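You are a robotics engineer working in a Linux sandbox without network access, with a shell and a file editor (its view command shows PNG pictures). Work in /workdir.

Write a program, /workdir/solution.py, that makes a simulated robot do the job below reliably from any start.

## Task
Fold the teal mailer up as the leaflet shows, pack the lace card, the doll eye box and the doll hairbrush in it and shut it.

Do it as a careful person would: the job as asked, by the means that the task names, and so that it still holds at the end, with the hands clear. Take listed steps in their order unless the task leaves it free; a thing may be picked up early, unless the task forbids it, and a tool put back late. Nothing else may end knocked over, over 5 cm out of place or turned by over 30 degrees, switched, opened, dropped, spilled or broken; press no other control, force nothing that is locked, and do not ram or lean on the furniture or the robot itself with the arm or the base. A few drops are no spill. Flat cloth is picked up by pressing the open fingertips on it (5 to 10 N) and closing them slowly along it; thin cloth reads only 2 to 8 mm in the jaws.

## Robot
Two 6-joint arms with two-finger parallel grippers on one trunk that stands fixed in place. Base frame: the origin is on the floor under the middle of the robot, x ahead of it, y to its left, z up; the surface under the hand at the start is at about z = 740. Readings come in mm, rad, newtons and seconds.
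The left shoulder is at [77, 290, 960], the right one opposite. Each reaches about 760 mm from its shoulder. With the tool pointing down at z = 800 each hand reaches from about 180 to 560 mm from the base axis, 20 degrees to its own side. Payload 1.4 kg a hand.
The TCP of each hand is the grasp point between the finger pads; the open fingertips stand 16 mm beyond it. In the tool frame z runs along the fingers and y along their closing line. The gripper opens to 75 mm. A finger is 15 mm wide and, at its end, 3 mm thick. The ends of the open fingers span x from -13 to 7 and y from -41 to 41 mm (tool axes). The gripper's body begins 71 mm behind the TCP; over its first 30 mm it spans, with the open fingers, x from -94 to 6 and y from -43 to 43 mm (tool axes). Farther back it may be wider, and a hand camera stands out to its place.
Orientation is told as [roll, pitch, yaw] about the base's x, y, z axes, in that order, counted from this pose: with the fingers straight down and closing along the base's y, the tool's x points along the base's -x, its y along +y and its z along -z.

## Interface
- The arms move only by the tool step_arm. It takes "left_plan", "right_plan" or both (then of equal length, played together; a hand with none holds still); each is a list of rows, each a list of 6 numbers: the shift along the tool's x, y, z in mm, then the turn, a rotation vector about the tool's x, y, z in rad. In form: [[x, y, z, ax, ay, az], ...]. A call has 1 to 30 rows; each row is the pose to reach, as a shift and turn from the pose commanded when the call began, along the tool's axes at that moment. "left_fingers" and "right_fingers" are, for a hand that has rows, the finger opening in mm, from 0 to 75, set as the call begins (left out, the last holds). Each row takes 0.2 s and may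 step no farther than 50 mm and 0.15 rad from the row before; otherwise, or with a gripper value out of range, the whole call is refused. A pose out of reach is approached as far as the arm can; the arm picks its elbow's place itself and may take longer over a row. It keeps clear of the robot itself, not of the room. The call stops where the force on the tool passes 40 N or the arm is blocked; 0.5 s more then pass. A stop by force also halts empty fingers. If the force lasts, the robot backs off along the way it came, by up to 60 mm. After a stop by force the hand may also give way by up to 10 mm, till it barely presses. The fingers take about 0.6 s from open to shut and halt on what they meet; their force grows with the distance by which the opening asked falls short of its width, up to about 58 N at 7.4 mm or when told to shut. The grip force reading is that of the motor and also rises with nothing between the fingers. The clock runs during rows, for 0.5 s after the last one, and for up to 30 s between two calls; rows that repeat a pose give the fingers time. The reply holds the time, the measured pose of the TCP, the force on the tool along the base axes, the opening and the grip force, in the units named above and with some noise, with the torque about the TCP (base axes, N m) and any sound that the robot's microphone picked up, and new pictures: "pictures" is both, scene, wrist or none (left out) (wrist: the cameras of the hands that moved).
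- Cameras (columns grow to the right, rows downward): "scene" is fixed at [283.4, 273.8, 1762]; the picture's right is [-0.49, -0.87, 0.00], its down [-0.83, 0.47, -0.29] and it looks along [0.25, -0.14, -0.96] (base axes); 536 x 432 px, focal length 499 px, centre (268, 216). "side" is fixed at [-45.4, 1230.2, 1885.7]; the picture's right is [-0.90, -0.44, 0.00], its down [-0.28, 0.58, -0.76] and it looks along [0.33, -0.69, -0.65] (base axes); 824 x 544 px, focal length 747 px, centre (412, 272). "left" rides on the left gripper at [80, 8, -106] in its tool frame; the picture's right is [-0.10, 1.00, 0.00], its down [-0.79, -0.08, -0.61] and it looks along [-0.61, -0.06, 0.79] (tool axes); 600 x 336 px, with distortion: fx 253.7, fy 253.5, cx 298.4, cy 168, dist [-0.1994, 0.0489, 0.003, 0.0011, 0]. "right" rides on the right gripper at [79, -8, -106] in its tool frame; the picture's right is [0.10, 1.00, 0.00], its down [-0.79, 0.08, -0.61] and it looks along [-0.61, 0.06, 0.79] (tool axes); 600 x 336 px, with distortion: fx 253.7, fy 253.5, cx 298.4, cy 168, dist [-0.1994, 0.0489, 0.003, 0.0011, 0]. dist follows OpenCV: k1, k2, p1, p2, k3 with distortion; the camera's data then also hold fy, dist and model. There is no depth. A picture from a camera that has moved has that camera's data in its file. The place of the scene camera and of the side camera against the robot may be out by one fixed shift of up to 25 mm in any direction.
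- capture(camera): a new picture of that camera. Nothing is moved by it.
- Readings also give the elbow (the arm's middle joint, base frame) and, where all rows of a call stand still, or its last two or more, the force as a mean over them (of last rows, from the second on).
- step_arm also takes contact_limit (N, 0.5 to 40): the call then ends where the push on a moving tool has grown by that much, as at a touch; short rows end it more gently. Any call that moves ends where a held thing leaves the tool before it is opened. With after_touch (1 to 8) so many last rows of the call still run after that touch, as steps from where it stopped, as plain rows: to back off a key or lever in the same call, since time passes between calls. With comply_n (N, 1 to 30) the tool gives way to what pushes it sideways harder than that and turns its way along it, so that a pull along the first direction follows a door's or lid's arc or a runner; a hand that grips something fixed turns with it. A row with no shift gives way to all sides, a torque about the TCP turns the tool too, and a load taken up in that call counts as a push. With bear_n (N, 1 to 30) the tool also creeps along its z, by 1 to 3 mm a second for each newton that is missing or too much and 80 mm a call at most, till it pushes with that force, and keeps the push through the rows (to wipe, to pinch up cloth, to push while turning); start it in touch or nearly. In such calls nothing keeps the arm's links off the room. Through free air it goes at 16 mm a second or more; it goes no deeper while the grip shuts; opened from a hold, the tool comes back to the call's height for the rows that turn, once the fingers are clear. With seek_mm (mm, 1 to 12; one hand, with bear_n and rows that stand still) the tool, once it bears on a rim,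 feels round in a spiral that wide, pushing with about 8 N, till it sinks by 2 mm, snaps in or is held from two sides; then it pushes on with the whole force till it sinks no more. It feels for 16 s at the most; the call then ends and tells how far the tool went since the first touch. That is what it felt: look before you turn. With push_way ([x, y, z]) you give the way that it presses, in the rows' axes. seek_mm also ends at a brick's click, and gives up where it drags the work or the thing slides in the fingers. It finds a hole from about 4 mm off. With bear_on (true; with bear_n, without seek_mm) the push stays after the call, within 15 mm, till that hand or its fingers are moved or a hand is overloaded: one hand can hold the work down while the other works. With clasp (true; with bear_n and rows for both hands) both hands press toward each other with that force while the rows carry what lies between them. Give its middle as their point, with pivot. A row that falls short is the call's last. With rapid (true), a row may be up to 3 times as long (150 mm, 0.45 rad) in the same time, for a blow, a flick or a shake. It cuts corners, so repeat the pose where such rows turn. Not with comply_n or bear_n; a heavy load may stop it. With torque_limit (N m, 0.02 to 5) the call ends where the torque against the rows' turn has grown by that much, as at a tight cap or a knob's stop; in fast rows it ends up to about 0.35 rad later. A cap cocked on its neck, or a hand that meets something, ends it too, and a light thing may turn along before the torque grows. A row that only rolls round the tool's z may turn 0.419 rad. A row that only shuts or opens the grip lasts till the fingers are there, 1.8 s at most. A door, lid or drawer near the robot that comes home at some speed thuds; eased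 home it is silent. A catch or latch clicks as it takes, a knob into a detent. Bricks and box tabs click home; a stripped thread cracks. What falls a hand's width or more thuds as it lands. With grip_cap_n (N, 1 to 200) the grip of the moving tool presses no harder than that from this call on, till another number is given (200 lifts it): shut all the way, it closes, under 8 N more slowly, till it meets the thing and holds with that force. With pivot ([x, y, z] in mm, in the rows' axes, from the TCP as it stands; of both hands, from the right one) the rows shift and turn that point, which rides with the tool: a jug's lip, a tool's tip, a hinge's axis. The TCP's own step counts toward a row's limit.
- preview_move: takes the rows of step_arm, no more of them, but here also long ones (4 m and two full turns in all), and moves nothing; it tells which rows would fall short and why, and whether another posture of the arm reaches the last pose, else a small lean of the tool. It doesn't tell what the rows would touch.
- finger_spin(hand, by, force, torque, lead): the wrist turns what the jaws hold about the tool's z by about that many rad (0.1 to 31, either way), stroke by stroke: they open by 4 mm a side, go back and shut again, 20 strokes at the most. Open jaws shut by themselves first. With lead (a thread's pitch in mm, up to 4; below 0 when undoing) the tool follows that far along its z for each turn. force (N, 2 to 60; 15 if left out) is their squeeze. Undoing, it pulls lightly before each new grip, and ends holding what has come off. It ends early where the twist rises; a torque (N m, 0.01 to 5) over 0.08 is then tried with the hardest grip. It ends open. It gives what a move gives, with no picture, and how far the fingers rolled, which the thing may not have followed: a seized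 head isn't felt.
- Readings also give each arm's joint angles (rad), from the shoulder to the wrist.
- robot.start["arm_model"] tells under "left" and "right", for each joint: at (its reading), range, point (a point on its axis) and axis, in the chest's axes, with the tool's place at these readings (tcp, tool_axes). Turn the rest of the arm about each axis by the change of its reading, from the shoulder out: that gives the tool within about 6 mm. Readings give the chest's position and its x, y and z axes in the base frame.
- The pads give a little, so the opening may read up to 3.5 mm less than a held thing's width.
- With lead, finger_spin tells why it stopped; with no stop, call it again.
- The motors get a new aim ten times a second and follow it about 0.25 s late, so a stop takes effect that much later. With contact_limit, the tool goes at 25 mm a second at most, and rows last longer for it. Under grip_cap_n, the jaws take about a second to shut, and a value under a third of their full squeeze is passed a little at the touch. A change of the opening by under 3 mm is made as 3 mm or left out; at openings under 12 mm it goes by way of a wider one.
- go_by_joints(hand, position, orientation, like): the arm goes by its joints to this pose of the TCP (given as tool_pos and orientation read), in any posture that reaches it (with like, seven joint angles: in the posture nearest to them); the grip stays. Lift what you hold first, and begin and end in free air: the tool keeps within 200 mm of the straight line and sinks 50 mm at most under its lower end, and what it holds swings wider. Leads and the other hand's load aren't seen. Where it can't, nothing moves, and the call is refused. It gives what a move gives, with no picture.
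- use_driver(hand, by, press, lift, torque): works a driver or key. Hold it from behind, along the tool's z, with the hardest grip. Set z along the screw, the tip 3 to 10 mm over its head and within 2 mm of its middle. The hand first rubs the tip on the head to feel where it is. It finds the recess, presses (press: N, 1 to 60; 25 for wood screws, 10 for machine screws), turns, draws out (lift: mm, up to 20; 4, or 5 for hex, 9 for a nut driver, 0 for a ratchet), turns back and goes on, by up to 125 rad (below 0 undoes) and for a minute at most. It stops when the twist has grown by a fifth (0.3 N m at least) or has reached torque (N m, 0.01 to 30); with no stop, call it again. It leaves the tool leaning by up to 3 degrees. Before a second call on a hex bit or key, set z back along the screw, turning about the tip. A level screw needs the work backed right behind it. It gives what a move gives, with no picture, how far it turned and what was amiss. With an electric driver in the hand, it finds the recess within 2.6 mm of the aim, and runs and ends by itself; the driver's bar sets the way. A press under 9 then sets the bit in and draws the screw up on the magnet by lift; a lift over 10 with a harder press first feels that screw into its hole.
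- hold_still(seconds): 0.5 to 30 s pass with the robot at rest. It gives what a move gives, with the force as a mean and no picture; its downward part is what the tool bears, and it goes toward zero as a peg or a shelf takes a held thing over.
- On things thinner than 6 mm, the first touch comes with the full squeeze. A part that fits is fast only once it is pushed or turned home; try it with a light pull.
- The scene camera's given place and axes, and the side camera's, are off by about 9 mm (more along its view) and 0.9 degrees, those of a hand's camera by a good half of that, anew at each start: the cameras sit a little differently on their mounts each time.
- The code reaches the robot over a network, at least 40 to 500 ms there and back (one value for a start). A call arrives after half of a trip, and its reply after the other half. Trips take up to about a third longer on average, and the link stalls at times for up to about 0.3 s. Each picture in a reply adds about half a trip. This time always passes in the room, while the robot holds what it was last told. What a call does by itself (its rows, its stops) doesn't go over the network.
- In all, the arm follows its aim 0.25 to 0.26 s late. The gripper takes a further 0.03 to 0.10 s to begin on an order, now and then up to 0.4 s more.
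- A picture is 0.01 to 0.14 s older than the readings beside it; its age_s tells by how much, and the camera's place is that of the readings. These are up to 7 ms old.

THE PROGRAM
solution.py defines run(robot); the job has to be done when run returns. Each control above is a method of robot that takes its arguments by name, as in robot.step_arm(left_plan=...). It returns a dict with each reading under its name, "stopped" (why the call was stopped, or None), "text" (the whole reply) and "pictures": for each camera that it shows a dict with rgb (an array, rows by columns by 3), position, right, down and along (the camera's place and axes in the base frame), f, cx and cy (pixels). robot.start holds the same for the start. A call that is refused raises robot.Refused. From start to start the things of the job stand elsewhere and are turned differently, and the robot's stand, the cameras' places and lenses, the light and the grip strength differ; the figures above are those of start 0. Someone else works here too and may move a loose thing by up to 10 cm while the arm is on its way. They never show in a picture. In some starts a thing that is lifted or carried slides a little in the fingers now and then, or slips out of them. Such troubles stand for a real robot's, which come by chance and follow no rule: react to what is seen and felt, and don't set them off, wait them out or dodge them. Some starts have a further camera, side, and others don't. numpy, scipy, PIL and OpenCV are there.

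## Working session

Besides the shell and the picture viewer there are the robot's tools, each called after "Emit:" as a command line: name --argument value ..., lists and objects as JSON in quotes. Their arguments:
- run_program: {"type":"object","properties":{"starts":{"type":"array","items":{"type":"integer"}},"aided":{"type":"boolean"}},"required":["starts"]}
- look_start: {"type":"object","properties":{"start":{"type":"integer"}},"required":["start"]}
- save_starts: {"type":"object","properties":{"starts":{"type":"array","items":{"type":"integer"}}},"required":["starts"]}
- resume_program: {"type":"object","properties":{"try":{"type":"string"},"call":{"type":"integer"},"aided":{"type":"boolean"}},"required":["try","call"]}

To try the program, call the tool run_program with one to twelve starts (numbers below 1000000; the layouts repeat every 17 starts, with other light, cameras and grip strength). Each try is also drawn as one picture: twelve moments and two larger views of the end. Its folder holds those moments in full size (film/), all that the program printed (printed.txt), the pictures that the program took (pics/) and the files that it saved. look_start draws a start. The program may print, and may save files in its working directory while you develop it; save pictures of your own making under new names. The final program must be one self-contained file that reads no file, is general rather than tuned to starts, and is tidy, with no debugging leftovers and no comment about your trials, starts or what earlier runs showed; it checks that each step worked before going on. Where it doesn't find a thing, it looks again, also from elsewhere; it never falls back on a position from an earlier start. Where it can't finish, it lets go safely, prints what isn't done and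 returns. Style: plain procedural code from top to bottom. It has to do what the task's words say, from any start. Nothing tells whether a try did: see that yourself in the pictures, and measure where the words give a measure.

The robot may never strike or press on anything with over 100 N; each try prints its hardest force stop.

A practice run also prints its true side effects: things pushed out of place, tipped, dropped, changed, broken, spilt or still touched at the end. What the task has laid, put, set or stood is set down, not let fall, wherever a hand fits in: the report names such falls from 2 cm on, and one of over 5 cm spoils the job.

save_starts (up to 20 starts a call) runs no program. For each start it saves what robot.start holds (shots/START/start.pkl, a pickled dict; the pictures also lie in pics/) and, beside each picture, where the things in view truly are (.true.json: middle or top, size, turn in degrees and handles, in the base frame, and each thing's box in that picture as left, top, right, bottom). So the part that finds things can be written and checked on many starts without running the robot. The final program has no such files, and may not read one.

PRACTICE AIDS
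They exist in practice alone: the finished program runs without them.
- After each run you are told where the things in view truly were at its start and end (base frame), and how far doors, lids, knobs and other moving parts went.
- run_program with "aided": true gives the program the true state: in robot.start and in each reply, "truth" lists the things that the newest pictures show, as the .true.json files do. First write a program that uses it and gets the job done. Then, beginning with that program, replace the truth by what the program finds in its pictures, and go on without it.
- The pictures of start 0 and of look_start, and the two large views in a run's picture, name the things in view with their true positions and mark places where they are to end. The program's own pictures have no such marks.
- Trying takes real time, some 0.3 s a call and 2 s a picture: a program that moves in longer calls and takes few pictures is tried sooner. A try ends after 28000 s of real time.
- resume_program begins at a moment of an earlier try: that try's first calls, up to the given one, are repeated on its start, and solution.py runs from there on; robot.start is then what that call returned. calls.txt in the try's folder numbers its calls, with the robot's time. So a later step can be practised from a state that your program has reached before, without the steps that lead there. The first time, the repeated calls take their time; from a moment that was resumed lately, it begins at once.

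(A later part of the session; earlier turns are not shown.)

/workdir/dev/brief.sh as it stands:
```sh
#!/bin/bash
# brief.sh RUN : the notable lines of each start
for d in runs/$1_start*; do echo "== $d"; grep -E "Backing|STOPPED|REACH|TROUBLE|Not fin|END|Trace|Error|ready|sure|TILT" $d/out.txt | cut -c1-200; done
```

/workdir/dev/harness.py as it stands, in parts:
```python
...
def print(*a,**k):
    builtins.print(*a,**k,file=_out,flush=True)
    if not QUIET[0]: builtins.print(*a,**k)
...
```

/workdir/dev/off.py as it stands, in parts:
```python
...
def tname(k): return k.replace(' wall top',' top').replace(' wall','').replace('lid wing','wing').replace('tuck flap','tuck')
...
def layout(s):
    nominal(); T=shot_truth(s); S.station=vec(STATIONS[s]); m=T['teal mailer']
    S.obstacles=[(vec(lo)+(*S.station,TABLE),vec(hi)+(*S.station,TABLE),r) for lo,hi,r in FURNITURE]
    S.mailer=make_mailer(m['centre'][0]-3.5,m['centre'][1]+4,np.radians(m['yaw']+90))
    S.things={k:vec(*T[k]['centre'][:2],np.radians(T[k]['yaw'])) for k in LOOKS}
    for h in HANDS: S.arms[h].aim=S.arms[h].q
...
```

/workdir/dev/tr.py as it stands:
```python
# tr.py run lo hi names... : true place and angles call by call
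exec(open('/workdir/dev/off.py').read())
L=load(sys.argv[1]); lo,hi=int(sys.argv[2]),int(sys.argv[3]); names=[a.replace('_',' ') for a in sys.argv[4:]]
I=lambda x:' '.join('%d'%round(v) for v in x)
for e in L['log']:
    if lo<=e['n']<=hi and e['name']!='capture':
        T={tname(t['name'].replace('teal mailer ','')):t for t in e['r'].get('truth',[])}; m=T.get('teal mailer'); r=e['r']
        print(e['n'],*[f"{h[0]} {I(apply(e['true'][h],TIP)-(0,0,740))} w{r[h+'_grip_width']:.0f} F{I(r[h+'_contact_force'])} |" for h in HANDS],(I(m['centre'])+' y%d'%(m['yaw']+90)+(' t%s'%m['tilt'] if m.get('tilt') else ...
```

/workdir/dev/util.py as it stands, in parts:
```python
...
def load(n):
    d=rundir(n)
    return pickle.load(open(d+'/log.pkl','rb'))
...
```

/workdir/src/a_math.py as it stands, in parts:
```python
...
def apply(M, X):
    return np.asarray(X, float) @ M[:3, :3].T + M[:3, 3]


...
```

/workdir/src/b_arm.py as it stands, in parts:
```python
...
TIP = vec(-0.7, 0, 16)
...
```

```bash
cd /workdir; dev/brief.sh 112 | grep -v "^ready" | cut -c1-170; tail -22 runs/112_start152/out.txt | cut -c1-220
```

```text
== runs/112_start142
  at 850 ['put_in', 'travel', 'send'] Backing off: stopped in row 8 (right hand): the held thing left the tool; the commanded pose is now the measured one
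  at 874 ['put_aside', 'pick_up', 'pick_up'] Backing off: the fingers did not close on the doll eye box
  at 899 ['put_aside', 'pick_up', 'pick_up'] Backing off: the fingers did not close on the doll eye box
  at 925 ['put_aside', 'pick_up', 'pick_up'] Backing off: the fingers did not close on the doll eye box
  at 952 ['put_aside', 'pick_up', 'pick_up'] Backing off: the fingers did not close on the doll eye box
hold_for_ t1845 (395 83 -6) off -5 -3 0 TILT1 s96  ck -
END front=89 back=91 lid=91 tuck=88? LFear=90 LBear=90? Lwing=94 Louter=90 Ltop=84 Linner=95 RFear=90 RBear=90 Rwing=92 Router=90 Rtop=87 Rinner=92
== runs/112_start143
END front=89 back=91 lid=91 tuck=88? LFear=90 LBear=90? Lwing=94 Louter=90 Ltop=84 Linner=95 RFear=90 RBear=90 Rwing=92 Router=90 Rtop=87 Rinner=93
== runs/112_start144
END front=89 back=91 lid=92 tuck=88? LFear=90 LBear=90? Lwing=95 Louter=90 Ltop=84 Linner=95 RFear=90 RBear=90 Rwing=92 Router=90 Rtop=86 Rinner=93
== runs/112_start145
  at 557 ['fold_side', 'pull_walls_up'] Backing off: a finger has slipped off its ear
  at 887 ['put_aside', 'put_on_table', 'put_down'] Backing off: the fingers have lost what they held
END front=89 back=91 lid=91 tuck=88? LFear=90 LBear=90? Lwing=96 Louter=90 Ltop=84 Linner=95 RFear=90 RBear=90 Rwing=94 Router=90 Rtop=86 Rinner=93
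== runs/112_start146
  sure 660 72 98
END front=89 back=91 lid=91 tuck=88? LFear=90 LBear=90? Lwing=93 Louter=90 Ltop=84 Linner=95 RFear=90 RBear=90 Rwing=92 Router=90 Rtop=87 Rinner=92
== runs/112_start147
END front=89 back=91 lid=91 tuck=88? LFear=90 LBear=90? Lwing=94 Louter=90 Ltop=85 Linner=94 RFear=90 RBear=90 Rwing=91 Router=90 Rtop=87 Rinner=92
== runs/112_start148
  sure 447 135 193
  sure 482 140 221
  sure 597 102 139
END front=89 back=91 lid=91 tuck=88 LFear=90 LBear=90? Lwing=93 Louter=90 Ltop=85 Linner=94 RFear=90 RBear=90 Rwing=89 Router=90 Rtop=88 Rinner=92
== runs/112_start149
END front=89 back=91 lid=91 tuck=88? LFear=90 LBear=90? Lwing=91 Louter=90 Ltop=85 Linner=94 RFear=90 RBear=90 Rwing=90 Router=90 Rtop=85 Rinner=94
== runs/112_start150
  at 1087 ['bend_tuck', 'guide', 'guide'] Backing off: the right fingers are held up
END front=89 back=91 lid=91 tuck=88? LFear=90 LBear=90? Lwing=93 Louter=90 Ltop=84 Linner=95 RFear=90 RBear=90 Rwing=92 Router=90 Rtop=85 Rinner=94
== runs/112_start151
  sure 447 120 162
  sure 482 155 209
END front=89 back=91 lid=91 tuck=88? LFear=90 LBear=90 Lwing=94 Louter=90 Ltop=84 Linner=95 RFear=90 RBear=90 Rwing=94 Router=90 Rtop=87 Rinner=92
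== runs/112_start152
STOPPED 640 stopped in row 9 (left hand): the arm was blocked; the commanded pose is now the measured one
  at 640 ['stand_by', 'travel', 'send'] Backing off: stopped in row 9 (left hand): the arm was blocked; the commanded pose is now the measured one
  REACH 643 left h n: row 8 (row 8: joint 4 at its end (1 is at the shoulder); short by 7.0 mm and 0.017 rad)
  at 643 ['stand_by', 'travel', 'send'] Backing off: the left arm was held back
  REACH 645 left h n: row 1 (row 1: joint 4 at its end (1 is at the shoulder); short by 6.0 mm and 0.035 rad)
  at 645 ['stand_by', 'travel', 'send'] Backing off: the left arm was held back
fold t1142 (396 117 -1) off 106 -215 -248 TILT36 s front=86/82 back=86/82 lid=1/-41 LBear=84/90 Lwing=28/21 Louter=51/90 Ltop=39/59 Linner=76/120 RBear=86/-4 Rwing=0/-11 
Not finished: the mailer could not be made out
== runs/112_start153
hold_for_ t1545 (394 85 -6) off 9 -1 0 TILT1 s93 RBear=84/90 Rtop=98/89 ck -
END front=89 back=91 lid=91 tuck=88? LFear=90 LBear=90 Lwing=95 Louter=90 Ltop=84 Linner=95 RFear=90 RBear=90 Rwing=94 Router=90 Rtop=87 Rinner=93
fold t368 (377 113 0) off 5 2 0 s100 Linner=24/23 ck 218
fold t402 (377 113 0) off 5 2 0 s100 Lwing=28/27 ck 239
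fold t479 (372 106 -5) off 4 2 0 s96 back=45/44 lift_b~7 ck 277
fold t551 (362 110 -2) off 5 3 -0 s91 back=82/81 LBear=-0/-9 RBear=0/-9 bend_b~8 ck 317
slide_bla t594 (380 114 -0) off 5 3 1 s91 LBear=-0/-9 RBear=0/-9 ck 337
fold t628 (380 112 -0) off 5 2 1 s92 LBear=-0/-9 RBear=0/-9 Rinner=18/18 ck 358
slide_bla t671 (394 117 -0) off 4 2 -0 s93 LBear=-0/-9 RBear=-0/-9 ck 378
fold t731 (396 117 -1) off 5 2 0 s91 front=78/77 LBear=-0/-9 RBear=-0/-9 raise_~5 fold_f~2 ck 415
fold t786 (396 117 -1) off 5 2 0 s91 LBear=-1/-9 RFear=84/86 RBear=-0/-9 fold_e~6 ck 443
fold t842 (396 117 -1) off 5 2 0 s94 back=67/68 LBear=-1/-9 RBear=87/84 fold_e~5 ck 472
fold t893 (396 117 -1) off 5 2 0 s93 LFear=86/87 LBear=-1/-9 fold_e~7 ck 499
fold t947 (396 117 -1) off 5 2 0 s96 LBear=84/85 fold_e~5 ck 527
fold_side t953 (396 117 -1) off 5 2 0 s96 LFear=89/87 LBear=84/85 RFear=84/86 RBear=86/84 ck 534
STOPPED 640 stopped in row 9 (left hand): the arm was blocked; the commanded pose is now the measured one
  at 640 ['stand_by', 'travel', 'send'] Backing off: stopped in row 9 (left hand): the arm was blocked; the commanded pose is now the measured one
  REACH 643 left h n: row 8 (row 8: joint 4 at its end (1 is at the shoulder); short by 7.0 mm and 0.017 rad)
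  at 643 ['stand_by', 'travel', 'send'] Backing off: the left arm was held back
  REACH 645 left h n: row 1 (row 1: joint 4 at its end (1 is at the shoulder); short by 6.0 mm and 0.035 rad)
  at 645 ['stand_by', 'travel', 'send'] Backing off: the left arm was held back
fold t1142 (396 117 -1) off 106 -215 -248 TILT36 s front=86/82 back=86/82 lid=1/-41 LBear=84/90 Lwing=28/21 Louter=51/90 Ltop=39/59 Linner=76/120 RBear=86/-4 Rwing=0/-11 raise_~5 pull_w~6 latch_~9   at 646 ['do_job', 'do
Not finished: the mailer could not be made out
real 705 cpu 56 sim 1143.4
```

```bash
cd /workdir && python3 dev/tr.py 112.152 572 642 left_outer left_top left_inner | cut -c1-190
```

```text
572 l 389 204 89 w74 F0 1 4 | r 393 17 70 w59 F-6 -6 13 | 391 115 741 y-1 left outer=88 left top=12 left inner=69 
573 l 389 204 89 w74 F-1 1 2 | r 394 17 69 w54 F1 2 14 | 391 115 741 y-1 left outer=88 left top=12 left inner=70 
574 l 389 204 89 w74 F0 0 4 | r 394 17 68 w51 F-3 -2 16 | 391 115 741 y-1 left outer=88 left top=12 left inner=70 
575 l 389 204 89 w74 F1 1 3 | r 394 17 67 w46 F-4 -1 15 | 391 115 741 y-1 left outer=88 left top=12 left inner=70 
576 l 389 204 89 w74 F0 0 3 | r 394 18 66 w43 F1 1 15 | 391 115 741 y-1 left outer=88 left top=12 left inner=70 
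577 l 389 204 89 w74 F0 1 3 | r 394 18 65 w38 F-5 -5 16 | 391 115 741 y-1 left outer=88 left top=12 left inner=70 
578 l 389 204 89 w74 F0 0 4 | r 394 19 63 w34 F0 -1 19 | 391 115 741 y-1 left outer=88 left top=12 left inner=70 
579 l 389 204 89 w74 F0 1 2 | r 394 20 64 w34 F-6 -6 15 | 391 115 741 y-1 left outer=88 left top=12 left inner=70 
580 l 389 202 82 w74 F2 2 3 | r 394 20 64 w34 F-5 -6 15 | 391 115 741 y-1 left outer=89 left top=12 left inner=78 
581 l 388 198 73 w70 F0 1 4 | r 394 20 64 w34 F-5 -5 15 | 391 115 741 y-1 left outer=90 left top=11 left inner=88 
582 l 387 189 62 w63 F4 1 2 | r 394 20 64 w34 F-5 -5 14 | 391 115 741 y-1 left outer=90 left top=10 left inner=99 
583 l 389 190 50 w55 F-1 1 4 | r 394 20 64 w34 F-6 -4 14 | 391 115 741 y-1 left outer=90 left top=10 left inner=112 
584 l 396 193 42 w51 F-2 1 3 | r 394 20 64 w34 F-6 -4 15 | 391 115 741 y-1 left outer=88 left top=9 left inner=123 
585 l 405 195 35 w46 F0 0 3 | r 395 20 64 w34 F-5 -4 15 | 392 115 741 y-1 left outer=89 left top=8 left inner=132 
586 l 404 195 24 w46 F-2 0 2 | r 395 20 64 w34 F-4 -5 15 | 392 115 741 y-1 left outer=90 left top=8 left inner=136 
587 l 405 195 21 w46 F-1 -3 2 | r 395 20 64 w34 F-5 -4 16 | 392 115 741 y-1 left outer=90 left top=8 left inner=137 
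588 l 405 209 19 w14 F-1 0 0 | r 395 19 66 w35 F1 0 1 | 392 115 741 y-1 left outer=90 left top=51 left inner=124 
589 l 406 210 15 w16 F0 -1 5 | r 398 47 62 w35 F-3 -1 13 | 392 115 741 y-1 left outer=90 left top=51 left inner=123 
590 l 406 209 13 w15 F-3 0 15 | r 400 50 61 w35 F-2 0 12 | 392 114 741 y-1 left outer=90 left top=69 left inner=106 
591 l 406 210 13 w12 F-6 2 16 | r 400 51 60 w35 F-3 0 11 | 393 114 741 y-1 left outer=90 left top=69 left inner=108 
592 l 407 210 13 w11 F-6 0 19 | r 402 52 57 w35 F-1 1 10 | 393 114 741 y-1 left outer=90 left top=69 left inner=110 
593 l 407 211 13 w9 F-6 1 16 | r 403 52 56 w35 F-1 0 10 | 393 114 741 y-1 left outer=90 left top=70 left inner=110 
594 l 406 211 12 w9 F-5 1 23 | r 403 52 56 w35 F0 1 10 | 393 114 741 y-1 left outer=90 left top=70 left inner=110 
595 l 405 211 12 w9 F-6 1 26 | r 403 52 56 w35 F-2 0 9 | 393 114 741 y-1 left outer=90 left top=70 left inner=110 
596 l 404 212 9 w9 F-8 2 26 | r 403 52 56 w35 F-1 0 11 | 393 114 741 y-1 left outer=90 left top=71 left inner=110 
597 l 404 212 9 w9 F-3 1 26 | r 403 52 56 w35 F-1 1 10 | 393 114 741 y-1 left outer=90 left top=71 left inner=109 
598 l 403 210 8 w14 F-3 0 29 | r 403 52 56 w35 F0 0 11 | 393 114 741 y-1 left outer=90 left top=70 left inner=108 
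599 l 407 210 13 w14 F-1 -2 25 | r 403 52 55 w35 F-1 0 10 | 393 114 741 y-1 left outer=90 left top=70 left inner=108 
600 l 405 210 10 w14 F-6 -1 28 | r 404 52 55 w35 F-1 1 9 | 393 114 741 y-1 left outer=90 left top=70 left inner=108 
601 l 406 209 12 w14 F-4 0 22 | r 408 47 46 w35 F0 1 5 | 393 113 741 y-1 left outer=90 left top=70 left inner=108 
602 l 406 210 12 w11 F-3 0 24 | r 408 46 46 w35 F2 1 6 | 393 113 741 y-1 left outer=90 left top=70 left inner=109 
603 l 407 211 12 w9 F-3 1 24 | r 408 46 45 w35 F2 0 6 | 393 113 741 y-1 left outer=90 left top=70 left inner=110 
604 l 407 211 12 w9 F-1 0 26 | r 408 45 45 w35 F1 2 6 | 393 113 741 y-1 left outer=90 left top=70 left inner=110 
605 l 406 211 12 w9 F-2 0 27 | r 408 45 45 w35 F1 2 6 | 393 113 741 y-1 left outer=90 left top=70 left inner=110 
606 l 405 211 9 w9 F-6 2 28 | r 408 45 45 w35 F0 2 7 | 393 113 741 y-1 left outer=90 left top=70 left inner=110 
607 l 402 212 8 w9 F-3 0 29 | r 408 45 45 w35 F1 1 6 | 393 113 741 y-1 left outer=90 left top=70 left inner=110 
608 l 405 209 9 w14 F-4 1 27 | r 407 43 43 w35 F1 0 6 | 392 112 741 y-2 left outer=90 left top=70 left inner=108 
609 l 408 209 14 w13 F-2 0 26 | r 407 43 43 w35 F0 1 5 | 392 112 741 y-2 left outer=90 left top=70 left inner=107 
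610 l 406 209 10 w13 F-5 1 28 | r 407 43 43 w35 F1 1 5 | 392 112 741 y-2 left outer=90 left top=70 left inner=107 
611 l 408 208 13 w13 F-5 0 12 | r 407 43 42 w35 F1 0 5 | 392 112 741 y-2 left outer=90 left top=69 left inner=108 
612 l 408 209 13 w11 F0 -2 12 | r 407 43 42 w35 F1 1 6 | 392 112 741 y-2 left outer=90 left top=69 left inner=109 
613 l 408 209 13 w9 F0 -1 11 | r 408 42 42 w35 F1 1 5 | 392 112 741 y-2 left outer=90 left top=69 left inner=111 
614 l 407 210 12 w9 F0 -1 24 | r 407 42 42 w35 F1 2 5 | 392 112 742 y-2 left outer=90 left top=69 left inner=111 
615 l 407 210 12 w9 F0 -1 26 | r 407 42 41 w35 F1 1 5 | 392 112 742 y-2 left outer=90 left top=69 left inner=111 
616 l 403 211 8 w9 F0 0 28 | r 407 42 41 w35 F1 0 5 | 392 112 742 y-2 left outer=90 left top=69 left inner=111 
617 l 405 210 9 w9 F-4 0 28 | r 408 42 41 w35 F1 0 5 | 392 112 741 y-2 left outer=90 left top=69 left inner=111 
618 l 405 209 9 w14 F-2 -1 28 | r 407 42 41 w35 F1 0 5 | 392 112 741 y-3 left outer=90 left top=70 left inner=106 
619 l 407 210 10 w14 F-2 1 27 | r 407 42 41 w35 F1 0 5 | 392 112 741 y-3 left outer=90 left top=70 left inner=106 
620 l 407 209 10 w14 F-5 0 27 | r 407 42 40 w35 F2 1 5 | 392 112 741 y-3 left outer=90 left top=70 left inner=107 
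621 l 409 208 12 w14 F-6 0 18 | r 407 41 40 w35 F1 1 5 | 392 112 741 y-3 left outer=90 left top=70 left inner=107 
622 l 409 209 12 w11 F-1 0 21 | r 407 41 40 w35 F2 0 6 | 392 112 741 y-3 left outer=90 left top=69 left inner=109 
623 l 409 209 13 w11 F0 -1 21 | r 408 41 40 w35 F0 0 6 | 392 112 741 y-3 left outer=90 left top=69 left inner=110 
624 l 409 209 13 w9 F1 -1 21 | r 407 40 40 w35 F0 0 5 | 392 112 742 y-3 left outer=90 left top=69 left inner=111 
625 l 408 209 12 w9 F0 0 24 | r 407 40 40 w35 F1 2 5 | 392 112 742 y-3 left outer=90 left top=70 left inner=111 
626 l 408 209 12 w9 F-1 0 26 | r 408 40 40 w35 F1 1 6 | 392 112 742 y-3 left outer=90 left top=70 left inner=110 
627 l 405 210 9 w9 F0 0 27 | r 408 40 40 w35 F1 0 5 | 392 112 742 y-3 left outer=90 left top=70 left inner=110 
628 l 406 210 9 w9 F-2 0 27 | r 408 40 39 w35 F1 0 5 | 392 112 741 y-3 left outer=90 left top=70 left inner=110 
629 l 406 209 11 w14 F-2 -1 28 | r 408 40 39 w35 F1 1 4 | 391 112 741 y-3 left outer=90 left top=70 left inner=107 
630 l 406 209 10 w14 F-2 -2 28 | r 408 40 39 w35 F0 1 5 | 391 112 741 y-3 left outer=90 left top=70 left inner=107 
631 l 408 209 10 w14 F-4 1 26 | r 408 40 39 w35 F0 0 5 | 391 112 741 y-3 left outer=90 left top=70 left inner=107 
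632 l 407 209 9 w14 F-6 1 29 | r 408 39 39 w35 F2 0 5 | 391 112 741 y-3 left outer=90 left top=70 left inner=107 
633 l 407 209 9 w14 F-7 -1 34 | r 408 39 39 w35 F1 0 4 | 391 112 741 y-3 left outer=90 left top=70 left inner=107 
634 l 410 208 13 w14 F-7 -1 23 | r 408 39 38 w35 F1 0 5 | 391 112 741 y-3 left outer=90 left top=70 left inner=107 
635 l 410 208 13 w14 F-7 -2 24 | r 407 38 74 w35 F0 0 -2 | 391 112 742 y-3 left outer=90 left top=70 left inner=107 
636 l 411 208 15 w14 F0 -2 -2 | r 407 38 74 w35 F0 0 -2 | 392 113 741 y-3 left outer=90 left top=66 left inner=110 
637 l 411 209 17 w26 F2 -1 -2 | r 407 38 74 w35 F0 0 -2 | 391 121 742 y-3 left outer=89 left top=58 left inner=107 
638 l 375 212 93 w26 F3 0 -1 | r 407 38 75 w35 F1 -1 -2 | 363 130 792 y3 t17 left outer=89 left top=56 left inner=108 
639 l 414 275 171 w28 F4 -3 -8 | r 375 61 85 w34 F-7 2 3 | 371 216 856 y-27 t30 left outer=90 left top=53 left inner=119 
640 l 503 285 273 w11 F4 -2 1 | r 330 112 120 w35 F0 4 2 | 430 291 947 y-84 t45 left outer=90 left top=56 left inner=124 
641 l 504 281 275 w10 F1 -2 -4 | r 324 115 119 w54 F-4 1 -1 | 432 292 949 y-86 t46 left outer=90 left top=58 left inner=122 
642 l 489 284 270 w8 F2 0 1 | r 348 77 200 w54 F-4 -2 -1 | 413 309 951 y265 t47 left outer=90 left top=59 left inner=121 
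```

```bash
cd /workdir && python3 dev/tr.py 112.152 560 594 front back right_front_ear right_back_ear | cut -c1-200; cat > tmp/q1.py <<'E'
exec(open('/workdir/dev/off.py').read())
import glob
for d in sorted(glob.glob('runs/112_start*')+glob.glob('runs/105_start*')):
    L=pickle.load(open(d+'/log.pkl','rb'))
    print(d,[(e['n'],e['r']['stopped'][11:30],round(e['r']['left_contact_force'][2]),round(e['r']['right_contact_force'][2])) for e in L['log'] if e['r'].get('stopped')])
E
python3 tmp/q1.py
```

```text
560 l 389 203 90 w74 F0 1 3 | r 398 20 80 w75 F-1 -2 1 | 391 115 741 y-1 right front ear=86 right back ear=84 
561 l 389 204 90 w74 F1 0 3 | r 398 20 80 w75 F-1 -2 -1 | 391 115 741 y-1 right front ear=86 right back ear=84 
562 l 389 204 90 w74 F1 1 3 | r 399 22 83 w75 F0 -1 -1 | 391 115 741 y-1 right front ear=86 right back ear=84 
563 l 389 204 90 w74 F0 1 4 | r 397 22 83 w75 F5 5 1 | 391 115 741 y-1 right front ear=86 right back ear=84 
564 l 389 204 90 w74 F-1 0 3 | r 396 21 80 w75 F3 3 0 | 391 115 741 y-1 right front ear=86 right back ear=84 
565 l 389 204 90 w74 F0 0 3 | r 398 21 75 w75 F0 1 7 | 391 115 741 y-1 right front ear=86 right back ear=84 
566 l 389 204 90 w74 F1 1 3 | r 398 21 75 w75 F3 4 10 | 391 115 741 y-1 right front ear=86 right back ear=83 
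567 l 389 204 89 w74 F1 0 2 | r 396 19 74 w75 F1 3 12 | 391 115 741 y-1 right front ear=86 right back ear=81 
568 l 389 204 89 w74 F1 1 3 | r 394 18 74 w75 F-4 -1 11 | 391 115 741 y-1 right front ear=86 right back ear=80 
569 l 389 204 89 w74 F0 1 2 | r 393 17 72 w70 F1 1 15 | 391 115 741 y-1 right front ear=86 right back ear=78 
570 l 389 204 89 w74 F-1 0 3 | r 393 17 72 w67 F-2 0 14 | 391 115 741 y-1 right front ear=85 right back ear=78 
571 l 389 204 89 w74 F0 0 3 | r 393 16 71 w62 F1 2 15 | 391 115 741 y-1 right front ear=85 right back ear=78 
572 l 389 204 89 w74 F0 1 4 | r 393 17 70 w59 F-6 -6 13 | 391 115 741 y-1 right front ear=85 right back ear=78 
573 l 389 204 89 w74 F-1 1 2 | r 394 17 69 w54 F1 2 14 | 391 115 741 y-1 right front ear=86 right back ear=78 
574 l 389 204 89 w74 F0 0 4 | r 394 17 68 w51 F-3 -2 16 | 391 115 741 y-1 right front ear=86 right back ear=78 
575 l 389 204 89 w74 F1 1 3 | r 394 17 67 w46 F-4 -1 15 | 391 115 741 y-1 right front ear=86 right back ear=78 
576 l 389 204 89 w74 F0 0 3 | r 394 18 66 w43 F1 1 15 | 391 115 741 y-1 right front ear=86 right back ear=79 
577 l 389 204 89 w74 F0 1 3 | r 394 18 65 w38 F-5 -5 16 | 391 115 741 y-1 right front ear=87 right back ear=80 
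578 l 389 204 89 w74 F0 0 4 | r 394 19 63 w34 F0 -1 19 | 391 115 741 y-1 right front ear=88 right back ear=80 
579 l 389 204 89 w74 F0 1 2 | r 394 20 64 w34 F-6 -6 15 | 391 115 741 y-1 right front ear=88 right back ear=81 
580 l 389 202 82 w74 F2 2 3 | r 394 20 64 w34 F-5 -6 15 | 391 115 741 y-1 right front ear=88 right back ear=81 
581 l 388 198 73 w70 F0 1 4 | r 394 20 64 w34 F-5 -5 15 | 391 115 741 y-1 front=85 right front ear=89 right back ear=82 
582 l 387 189 62 w63 F4 1 2 | r 394 20 64 w34 F-5 -5 14 | 391 115 741 y-1 front=85 right front ear=89 right back ear=82 
583 l 389 190 50 w55 F-1 1 4 | r 394 20 64 w34 F-6 -4 14 | 391 115 741 y-1 front=85 right front ear=89 right back ear=82 
584 l 396 193 42 w51 F-2 1 3 | r 394 20 64 w34 F-6 -4 15 | 391 115 741 y-1 front=85 back=86 right front ear=89 right back ear=82 
585 l 405 195 35 w46 F0 0 3 | r 395 20 64 w34 F-5 -4 15 | 392 115 741 y-1 front=85 back=86 right front ear=89 right back ear=82 
586 l 404 195 24 w46 F-2 0 2 | r 395 20 64 w34 F-4 -5 15 | 392 115 741 y-1 front=85 back=86 right front ear=90 right back ear=82 
587 l 405 195 21 w46 F-1 -3 2 | r 395 20 64 w34 F-5 -4 16 | 392 115 741 y-1 front=85 back=86 right front ear=90 right back ear=83 
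588 l 405 209 19 w14 F-1 0 0 | r 395 19 66 w35 F1 0 1 | 392 115 741 y-1 front=85 right front ear=90 right back ear=82 
589 l 406 210 15 w16 F0 -1 5 | r 398 47 62 w35 F-3 -1 13 | 392 115 741 y-1 front=85 back=87 right front ear=115 right back ear=119 
590 l 406 209 13 w15 F-3 0 15 | r 400 50 61 w35 F-2 0 12 | 392 114 741 y-1 front=87 back=89 right front ear=120 right back ear=125 
591 l 406 210 13 w12 F-6 2 16 | r 400 51 60 w35 F-3 0 11 | 393 114 741 y-1 front=87 back=89 right front ear=120 right back ear=126 
592 l 407 210 13 w11 F-6 0 19 | r 402 52 57 w35 F-1 1 10 | 393 114 741 y-1 front=91 back=88 right front ear=123 right back ear=135 
593 l 407 211 13 w9 F-6 1 16 | r 403 52 56 w35 F-1 0 10 | 393 114 741 y-1 front=91 back=88 right front ear=124 right back ear=136 
594 l 406 211 12 w9 F-5 1 23 | r 403 52 56 w35 F0 1 10 | 393 114 741 y-1 front=91 back=88 right front ear=124 right back ear=136 
runs/105_start120 [(629, 'row 7 (left hand): ', 0, 2), (728, 'row 3 (right hand):', 0, 0)]
runs/105_start125 [(648, 'row 5 (left hand): ', 0, 2), (733, 'row 2 (right hand):', 1, 2), (744, 'row 4 (right hand):', 0, 2)]
runs/105_start133 [(686, 'row 6 (right hand):', 0, 1)]
runs/105_start134 [(530, 'row 5 (left hand): ', 1, 3), (627, 'row 4 (right hand):', -1, 1)]
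runs/105_start136 [(544, 'row 8 (left hand): ', 0, 2), (628, 'row 5 (right hand):', 1, 1)]
runs/105_start137 [(644, 'row 5 (left hand): ', 0, 2), (727, 'row 5 (right hand):', 0, 0)]
runs/105_start138 [(638, 'row 6 (left hand): ', 4, 3), (713, 'row 6 (right hand):', 0, 1), (736, 'row 2 (right hand):', 1, 1)]
runs/105_start139 [(583, 'row 7 (left hand): ', 0, 2), (657, 'row 5 (right hand):', 0, 0)]
runs/105_start140 [(587, 'row 5 (left hand): ', 2, 2), (659, 'row 4 (right hand):', 0, 0)]
runs/105_start141 [(537, 'row 4 (left hand): ', 0, 3)]
runs/112_start142 [(634, 'row 5 (left hand): ', 0, 2), (850, 'row 8 (right hand):', 0, -1)]
runs/112_start143 [(696, 'row 4 (left hand): ', 1, 3), (781, 'row 6 (right hand):', 0, 1)]
runs/112_start144 [(585, 'row 5 (left hand): ', 1, 1), (662, 'row 6 (right hand):', 0, 0)]
runs/112_start145 [(666, 'row 6 (left hand): ', 0, 4), (753, 'row 8 (right hand):', 0, 1), (754, 'row 1 (right hand):', 0, 0)]
runs/112_start146 [(588, 'row 5 (left hand): ', 0, 3), (675, 'row 7 (right hand):', 0, 0)]
runs/112_start147 [(581, 'row 5 (left hand): ', 0, 3), (656, 'row 7 (right hand):', 1, 0)]
runs/112_start148 [(534, 'row 4 (left hand): ', 0, 3), (610, 'row 4 (right hand):', 0, 0)]
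runs/112_start149 [(580, 'row 6 (left hand): ', 2, 3), (657, 'row 4 (right hand):', 1, 0)]
runs/112_start150 [(604, 'row 5 (left hand): ', 0, 3), (696, 'row 4 (right hand):', 0, 1)]
runs/112_start151 [(534, 'row 5 (left hand): ', 0, 3), (616, 'row 6 (right hand):', 0, 1)]
runs/112_start152 [(588, 'row 4 (left hand): ', 0, 1), (640, 'row 9 (left hand): ', 1, 2)]
runs/112_start153 [(548, 'row 6 (left hand): ', 3, 2), (622, 'row 7 (right hand):', 0, 1)]
```

```bash
cd /workdir && cat > tmp/q2.py <<'E'
exec(open('/workdir/dev/off.py').read())
import glob
I=lambda x:' '.join('%d'%round(v) for v in x)
for d in sorted(sum([glob.glob('runs/%s_start*'%p) for p in sys.argv[1:]],[])):
    L=pickle.load(open(d+'/log.pkl','rb'))['log']
    for i,e in enumerate(L):
        if e['r'].get('stopped') and 'left hand' in e['r']['stopped'] and 'left the tool' in e['r']['stopped']:
            out=[]
            for k in (-1,0,1,2,6):
                f=L[i+k]; T={tname(t['name'].replace('teal mailer ','')):t for t in f['r'].get('truth',[])}
                out.append(f"{I(apply(f['true']['right'],TIP)[1:]-(0,740))} F{f['r']['right_contact_force'][2]:.0f} e{T.get('right front ear',{}).get('now',0):.0f}/{T.get('right back ear',{}).get('now',0):.0f}")
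            f=L[i-1]; print(d[5:],e['n'],' | '.join(out),'lead',I(1000*(f['aim']['right']-f['q']['right'])))
E
python3 tmp/q2.py 105 112
```

```text
105_start120 629 23 64 F13 e94/83 | 22 66 F2 e94/83 | 23 64 F14 e94/83 | 23 64 F14 e94/83 | 23 64 F14 e94/84 lead 6 69 54 3 -9 0
105_start125 648 17 63 F14 e83/81 | 15 66 F2 e81/78 | 18 63 F16 e83/81 | 18 63 F16 e84/81 | 19 63 F16 e84/82 lead 12 65 53 -39 -29 6
105_start134 530 15 63 F14 e83/76 | 12 66 F3 e81/74 | 15 63 F14 e83/76 | 15 63 F14 e83/76 | 15 63 F14 e83/76 lead 6 65 27 -67 -19 -12
105_start136 544 18 64 F16 e90/83 | 17 66 F2 e90/82 | 20 64 F16 e94/86 | 20 64 F16 e94/87 | 21 64 F16 e95/88 lead -3 91 35 -69 -9 -14
105_start137 644 18 64 F14 e88/80 | 17 66 F2 e87/79 | 43 63 F12 e114/112 | 43 63 F12 e114/113 | 44 62 F13 e115/115 lead 5 66 44 -80 -8 -19
105_start138 638 16 62 F15 e85/78 | 15 65 F3 e84/77 | 17 61 F17 e84/78 | 17 61 F17 e84/78 | 17 61 F16 e84/78 lead 4 96 25 -17 -23 -13
105_start139 583 18 64 F14 e86/80 | 15 66 F2 e84/78 | 22 64 F16 e91/86 | 22 64 F15 e91/86 | 42 62 F11 e115/111 lead 8 67 50 -50 -35 -12
105_start140 587 20 64 F16 e93/82 | 21 66 F2 e94/83 | 34 63 F13 e108/97 | 34 63 F13 e109/98 | 38 62 F11 e115/104 lead 2 69 42 -67 -14 -9
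105_start141 537 17 64 F16 e84/77 | 16 66 F3 e83/75 | 19 64 F15 e85/77 | 19 64 F14 e86/77 | 20 64 F16 e86/78 lead 11 76 44 -52 -35 4
112_start142 634 17 63 F15 e86/83 | 16 66 F2 e85/82 | 17 63 F15 e88/86 | 18 63 F16 e88/86 | 18 63 F14 e88/86 lead -2 65 46 -65 -9 -24
112_start143 696 17 63 F14 e85/79 | 15 65 F3 e84/77 | 20 62 F15 e88/82 | 20 62 F14 e89/82 | 20 62 F15 e89/82 lead 4 71 32 -66 -17 -11
112_start144 585 20 64 F14 e89/84 | 19 66 F1 e89/84 | 33 64 F13 e104/99 | 33 64 F13 e105/100 | 39 62 F13 e113/109 lead 5 80 34 -51 -19 -11
112_start145 666 22 62 F13 e80/88 | 20 65 F4 e79/87 | 21 62 F12 e79/87 | 21 62 F12 e80/87 | 21 62 F12 e80/88 lead 17 76 35 42 -53 9
112_start146 588 15 63 F16 e88/82 | 15 66 F3 e87/81 | 16 63 F17 e89/83 | 16 63 F17 e89/83 | 16 63 F16 e89/83 lead -4 94 23 -50 -7 -17
112_start147 581 18 63 F14 e79/78 | 16 65 F3 e77/76 | 19 62 F14 e79/78 | 19 62 F14 e79/78 | 19 62 F14 e79/78 lead 7 80 24 -48 -31 -8
112_start148 534 13 63 F16 e83/78 | 11 66 F3 e80/76 | 13 63 F17 e82/77 | 13 62 F16 e82/77 | 14 62 F17 e82/78 lead 11 99 22 -16 -42 -11
112_start149 580 17 65 F17 e79/76 | 15 66 F3 e76/73 | 18 65 F15 e78/76 | 18 65 F17 e79/76 | 18 65 F17 e79/76 lead 9 75 56 -82 -34 -1
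112_start150 604 14 64 F15 e82/79 | 13 66 F3 e80/76 | 18 63 F17 e85/82 | 18 63 F17 e86/82 | 19 63 F17 e86/83 lead 10 83 37 -66 -31 -14
112_start151 534 15 62 F15 e85/77 | 13 66 F3 e82/75 | 15 62 F18 e84/76 | 15 62 F18 e84/76 | 15 62 F17 e84/77 lead 9 91 36 -36 -19 -8
112_start152 588 20 64 F16 e90/83 | 19 66 F1 e90/82 | 47 62 F13 e115/119 | 50 61 F12 e120/125 | 52 56 F10 e124/136 lead 4 82 34 -81 -9 -16
112_start153 548 17 64 F17 e87/84 | 15 66 F2 e85/82 | 20 64 F18 e91/88 | 20 64 F18 e92/88 | 22 64 F18 e93/90 lead 1 88 47 -61 -17 -3
```

```bash
cd /workdir && cat tmp/st4.py; python3 tmp/st4.py 112 left | cut -c1-260
```

```text
import sys; sys.path.insert(0,'dev')
from off import *
pat=sys.argv[1]; hands=sys.argv[2:] or HANDS
for d in sorted(glob.glob(f'runs/{pat}_start*')):
    L=pickle.load(open(d+'/log.pkl','rb')); log=L['log']; byn={e['n']:e for e in log}
    def T(e,name):
        for t in e['r'].get('truth',[]):
            if tname(t['name'].replace('teal mailer ',''))==name: return t
    for h in hands:
        out=[]; last=-9
        for x in log:
            if x['name']!='step_arm': continue
            t=T(x,h+' top'); z=apply(x['true'][h],TIP)[2]-740; o=T(x,h+' outer')
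            R=x['true'][h][:3,:3]
            if t and 45<t['now'] and z<22 and 55<np.degrees(np.arcsin(-R[2,2]))<62 and x['r'][h+'_grip_width']<25 and abs(R[1,2])<.15:
                if x['n']-last>5: out.append('\n   %d'%x['n'])
                last=x['n']
                out.append('%.0f z%.0f w%.0f F%.0f%s|'%(t['now'],z,x['r'][h+'_grip_width'],x['r'][h+'_contact_force'][2],'C'*x['r']['text'].count('click')+('S' if x['r']['stopped'] and 'force' in x['r']['stopped'] else '')))
        print(d[5:],h,*out)
112_start142 left 
   634 52 z20 w15 F0| 53 z18 w14 F2| 54 z15 w14 F8| 64 z13 w9 F16| 64 z12 w9 F23| 64 z11 w9 F26| 64 z9 w9 F27| 64 z8 w9 F28| 70 z8 w14 F28| 70 z12 w14 F24| 70 z9 w14 F27| 70 z12 w14 F22| 70 z12 w13 F24| 70 z12 w13 F24| 70 z12 w13 F25| 70 z12 w13 F25| 70 z11 w1
112_start143 left 
   696 51 z21 w15 F1| 51 z19 w15 F3| 52 z15 w15 F8| 61 z14 w8 F14| 61 z12 w8 F22| 61 z11 w8 F26| 61 z9 w8 F27| 61 z7 w8 F28| 70 z10 w13 F27| 70 z12 w13 F24| 70 z9 w13 F27| 70 z11 w14 F21| 73 z11 w9 F22| 74 z11 w9 F22| 80 z9 w9 F25CC| 91 z8 w13 F24| 90 z10 w13 
112_start144 left 
   586 52 z21 w14 F3| 53 z15 w14 F6| 61 z14 w9 F14| 64 z12 w9 F20| 68 z11 w9 F23| 71 z9 w9 F25| 76 z9 w9 F26| 85 z8 w13 F20CC| 87 z10 w13 F19| 91 z9 w13 F24| 91 z7 w13 F26| 91 z4 w13 F29| 91 z4 w13 F29| 91 z10 w13 F25| 91 z10 w13 F26| 90 z13 w13 F-2|
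112_start145 left 
   666 50 z18 w14 F0| 51 z17 w14 F3| 53 z14 w14 F11| 65 z12 w9 F16| 65 z11 w9 F23| 65 z10 w9 F26| 66 z7 w9 F27| 66 z8 w9 F27| 70 z7 w13 F28| 70 z11 w14 F22| 70 z9 w14 F26| 70 z11 w14 F20| 78 z10 w9 F22| 78 z10 w9 F21| 78 z9 w9 F24| 78 z8 w9 F27| 78 z7 w9 F26| 
112_start146 left 
   588 52 z18 w15 F0| 52 z17 w14 F3| 54 z14 w14 F11| 62 z14 w9 F15| 63 z13 w9 F23| 63 z11 w9 F27| 64 z9 w9 F28| 65 z9 w9 F28| 70 z8 w14 F28| 70 z12 w14 F25| 70 z10 w14 F28| 70 z12 w14 F23| 78 z12 w8 F22| 78 z12 w8 F23| 79 z11 w8 F26| 79 z9 w8 F26| 79 z8 w8 F27
112_start147 left 
   581 52 z20 w15 F0| 51 z18 w15 F3| 52 z15 w15 F10| 60 z14 w9 F12| 68 z13 w9 F21| 80 z12 w9 F25CC| 90 z10 w13 F24| 90 z12 w13 F19| 91 z11 w13 F26| 91 z8 w13 F27| 91 z7 w13 F29| 91 z7 w13 F30| 91 z10 w13 F27| 91 z10 w13 F28| 91 z10 w13 F26| 91 z11 w13 F27| 90 
112_start148 left 
   534 52 z21 w15 F0| 52 z18 w15 F4| 53 z15 w15 F11| 61 z14 w9 F17| 61 z13 w9 F22| 63 z12 w9 F26| 75 z10 w9 F26| 77 z8 w9 F26| 82 z9 w13 F27CC| 84 z11 w13 F22| 86 z9 w13 F24| 89 z8 w13 F26| 90 z5 w13 F28| 90 z6 w13 F29| 90 z10 w13 F27| 90 z10 w13 F28| 91 z10 w
112_start149 left 
   580 53 z16 w16 F2| 53 z15 w15 F5| 65 z12 w15 F16| 73 z11 w9 F18| 81 z9 w9 F24CC| 82 z6 w13 F26| 90 z9 w13 F21| 91 z7 w13 F26| 91 z6 w13 F26| 91 z4 w13 F27| 91 z4 w13 F30| 91 z8 w13 F28| 91 z8 w13 F27| 91 z8 w13 F28| 91 z8 w13 F27| 90 z13 w13 F-2|
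112_start150 left 
   604 53 z18 w14 F0| 54 z17 w14 F3| 56 z14 w13 F13| 61 z14 w9 F16| 61 z13 w9 F23| 61 z12 w9 F27| 62 z8 w9 F28| 62 z9 w9 F30| 67 z8 w14 F28| 70 z13 w14 F24| 70 z10 w14 F27| 70 z12 w14 F23| 71 z12 w9 F24| 71 z12 w9 F25| 71 z11 w9 F27| 71 z9 w9 F27| 72 z10 w9 F2
112_start151 left 
   534 52 z17 w14 F0| 53 z16 w14 F3| 55 z13 w14 F15| 62 z13 w9 F17| 62 z12 w9 F27| 62 z11 w9 F28| 62 z9 w9 F28| 62 z8 w9 F29| 70 z6 w14 F29| 70 z12 w13 F26| 70 z8 w14 F29| 70 z11 w14 F23| 82 z10 w9 F23CC| 87 z5 w14 F27| 90 z10 w14 F23| 90 z7 w14 F26| 91 z5 w14
112_start152 left 
   588 51 z19 w14 F0| 51 z15 w16 F5| 69 z13 w15 F15| 69 z13 w12 F16| 69 z13 w11 F19| 70 z13 w9 F16| 70 z12 w9 F23| 70 z12 w9 F26| 71 z9 w9 F26| 71 z9 w9 F26| 70 z8 w14 F29| 70 z13 w14 F25| 70 z10 w14 F28| 70 z12 w14 F22| 70 z12 w11 F24| 70 z12 w9 F24| 70 z12 w
112_start153 left 
   547 49 z17 w15 F5| 51 z16 w15 F3| 52 z15 w15 F16| 61 z14 w9 F18| 63 z13 w9 F25| 77 z11 w9 F27| 80 z7 w9 F29CC| 90 z8 w13 F28| 90 z11 w13 F25| 90 z8 w13 F28| 91 z7 w13 F30| 91 z6 w13 F32| 91 z9 w13 F29| 91 z9 w13 F28| 90 z14 w13 F-2|
```

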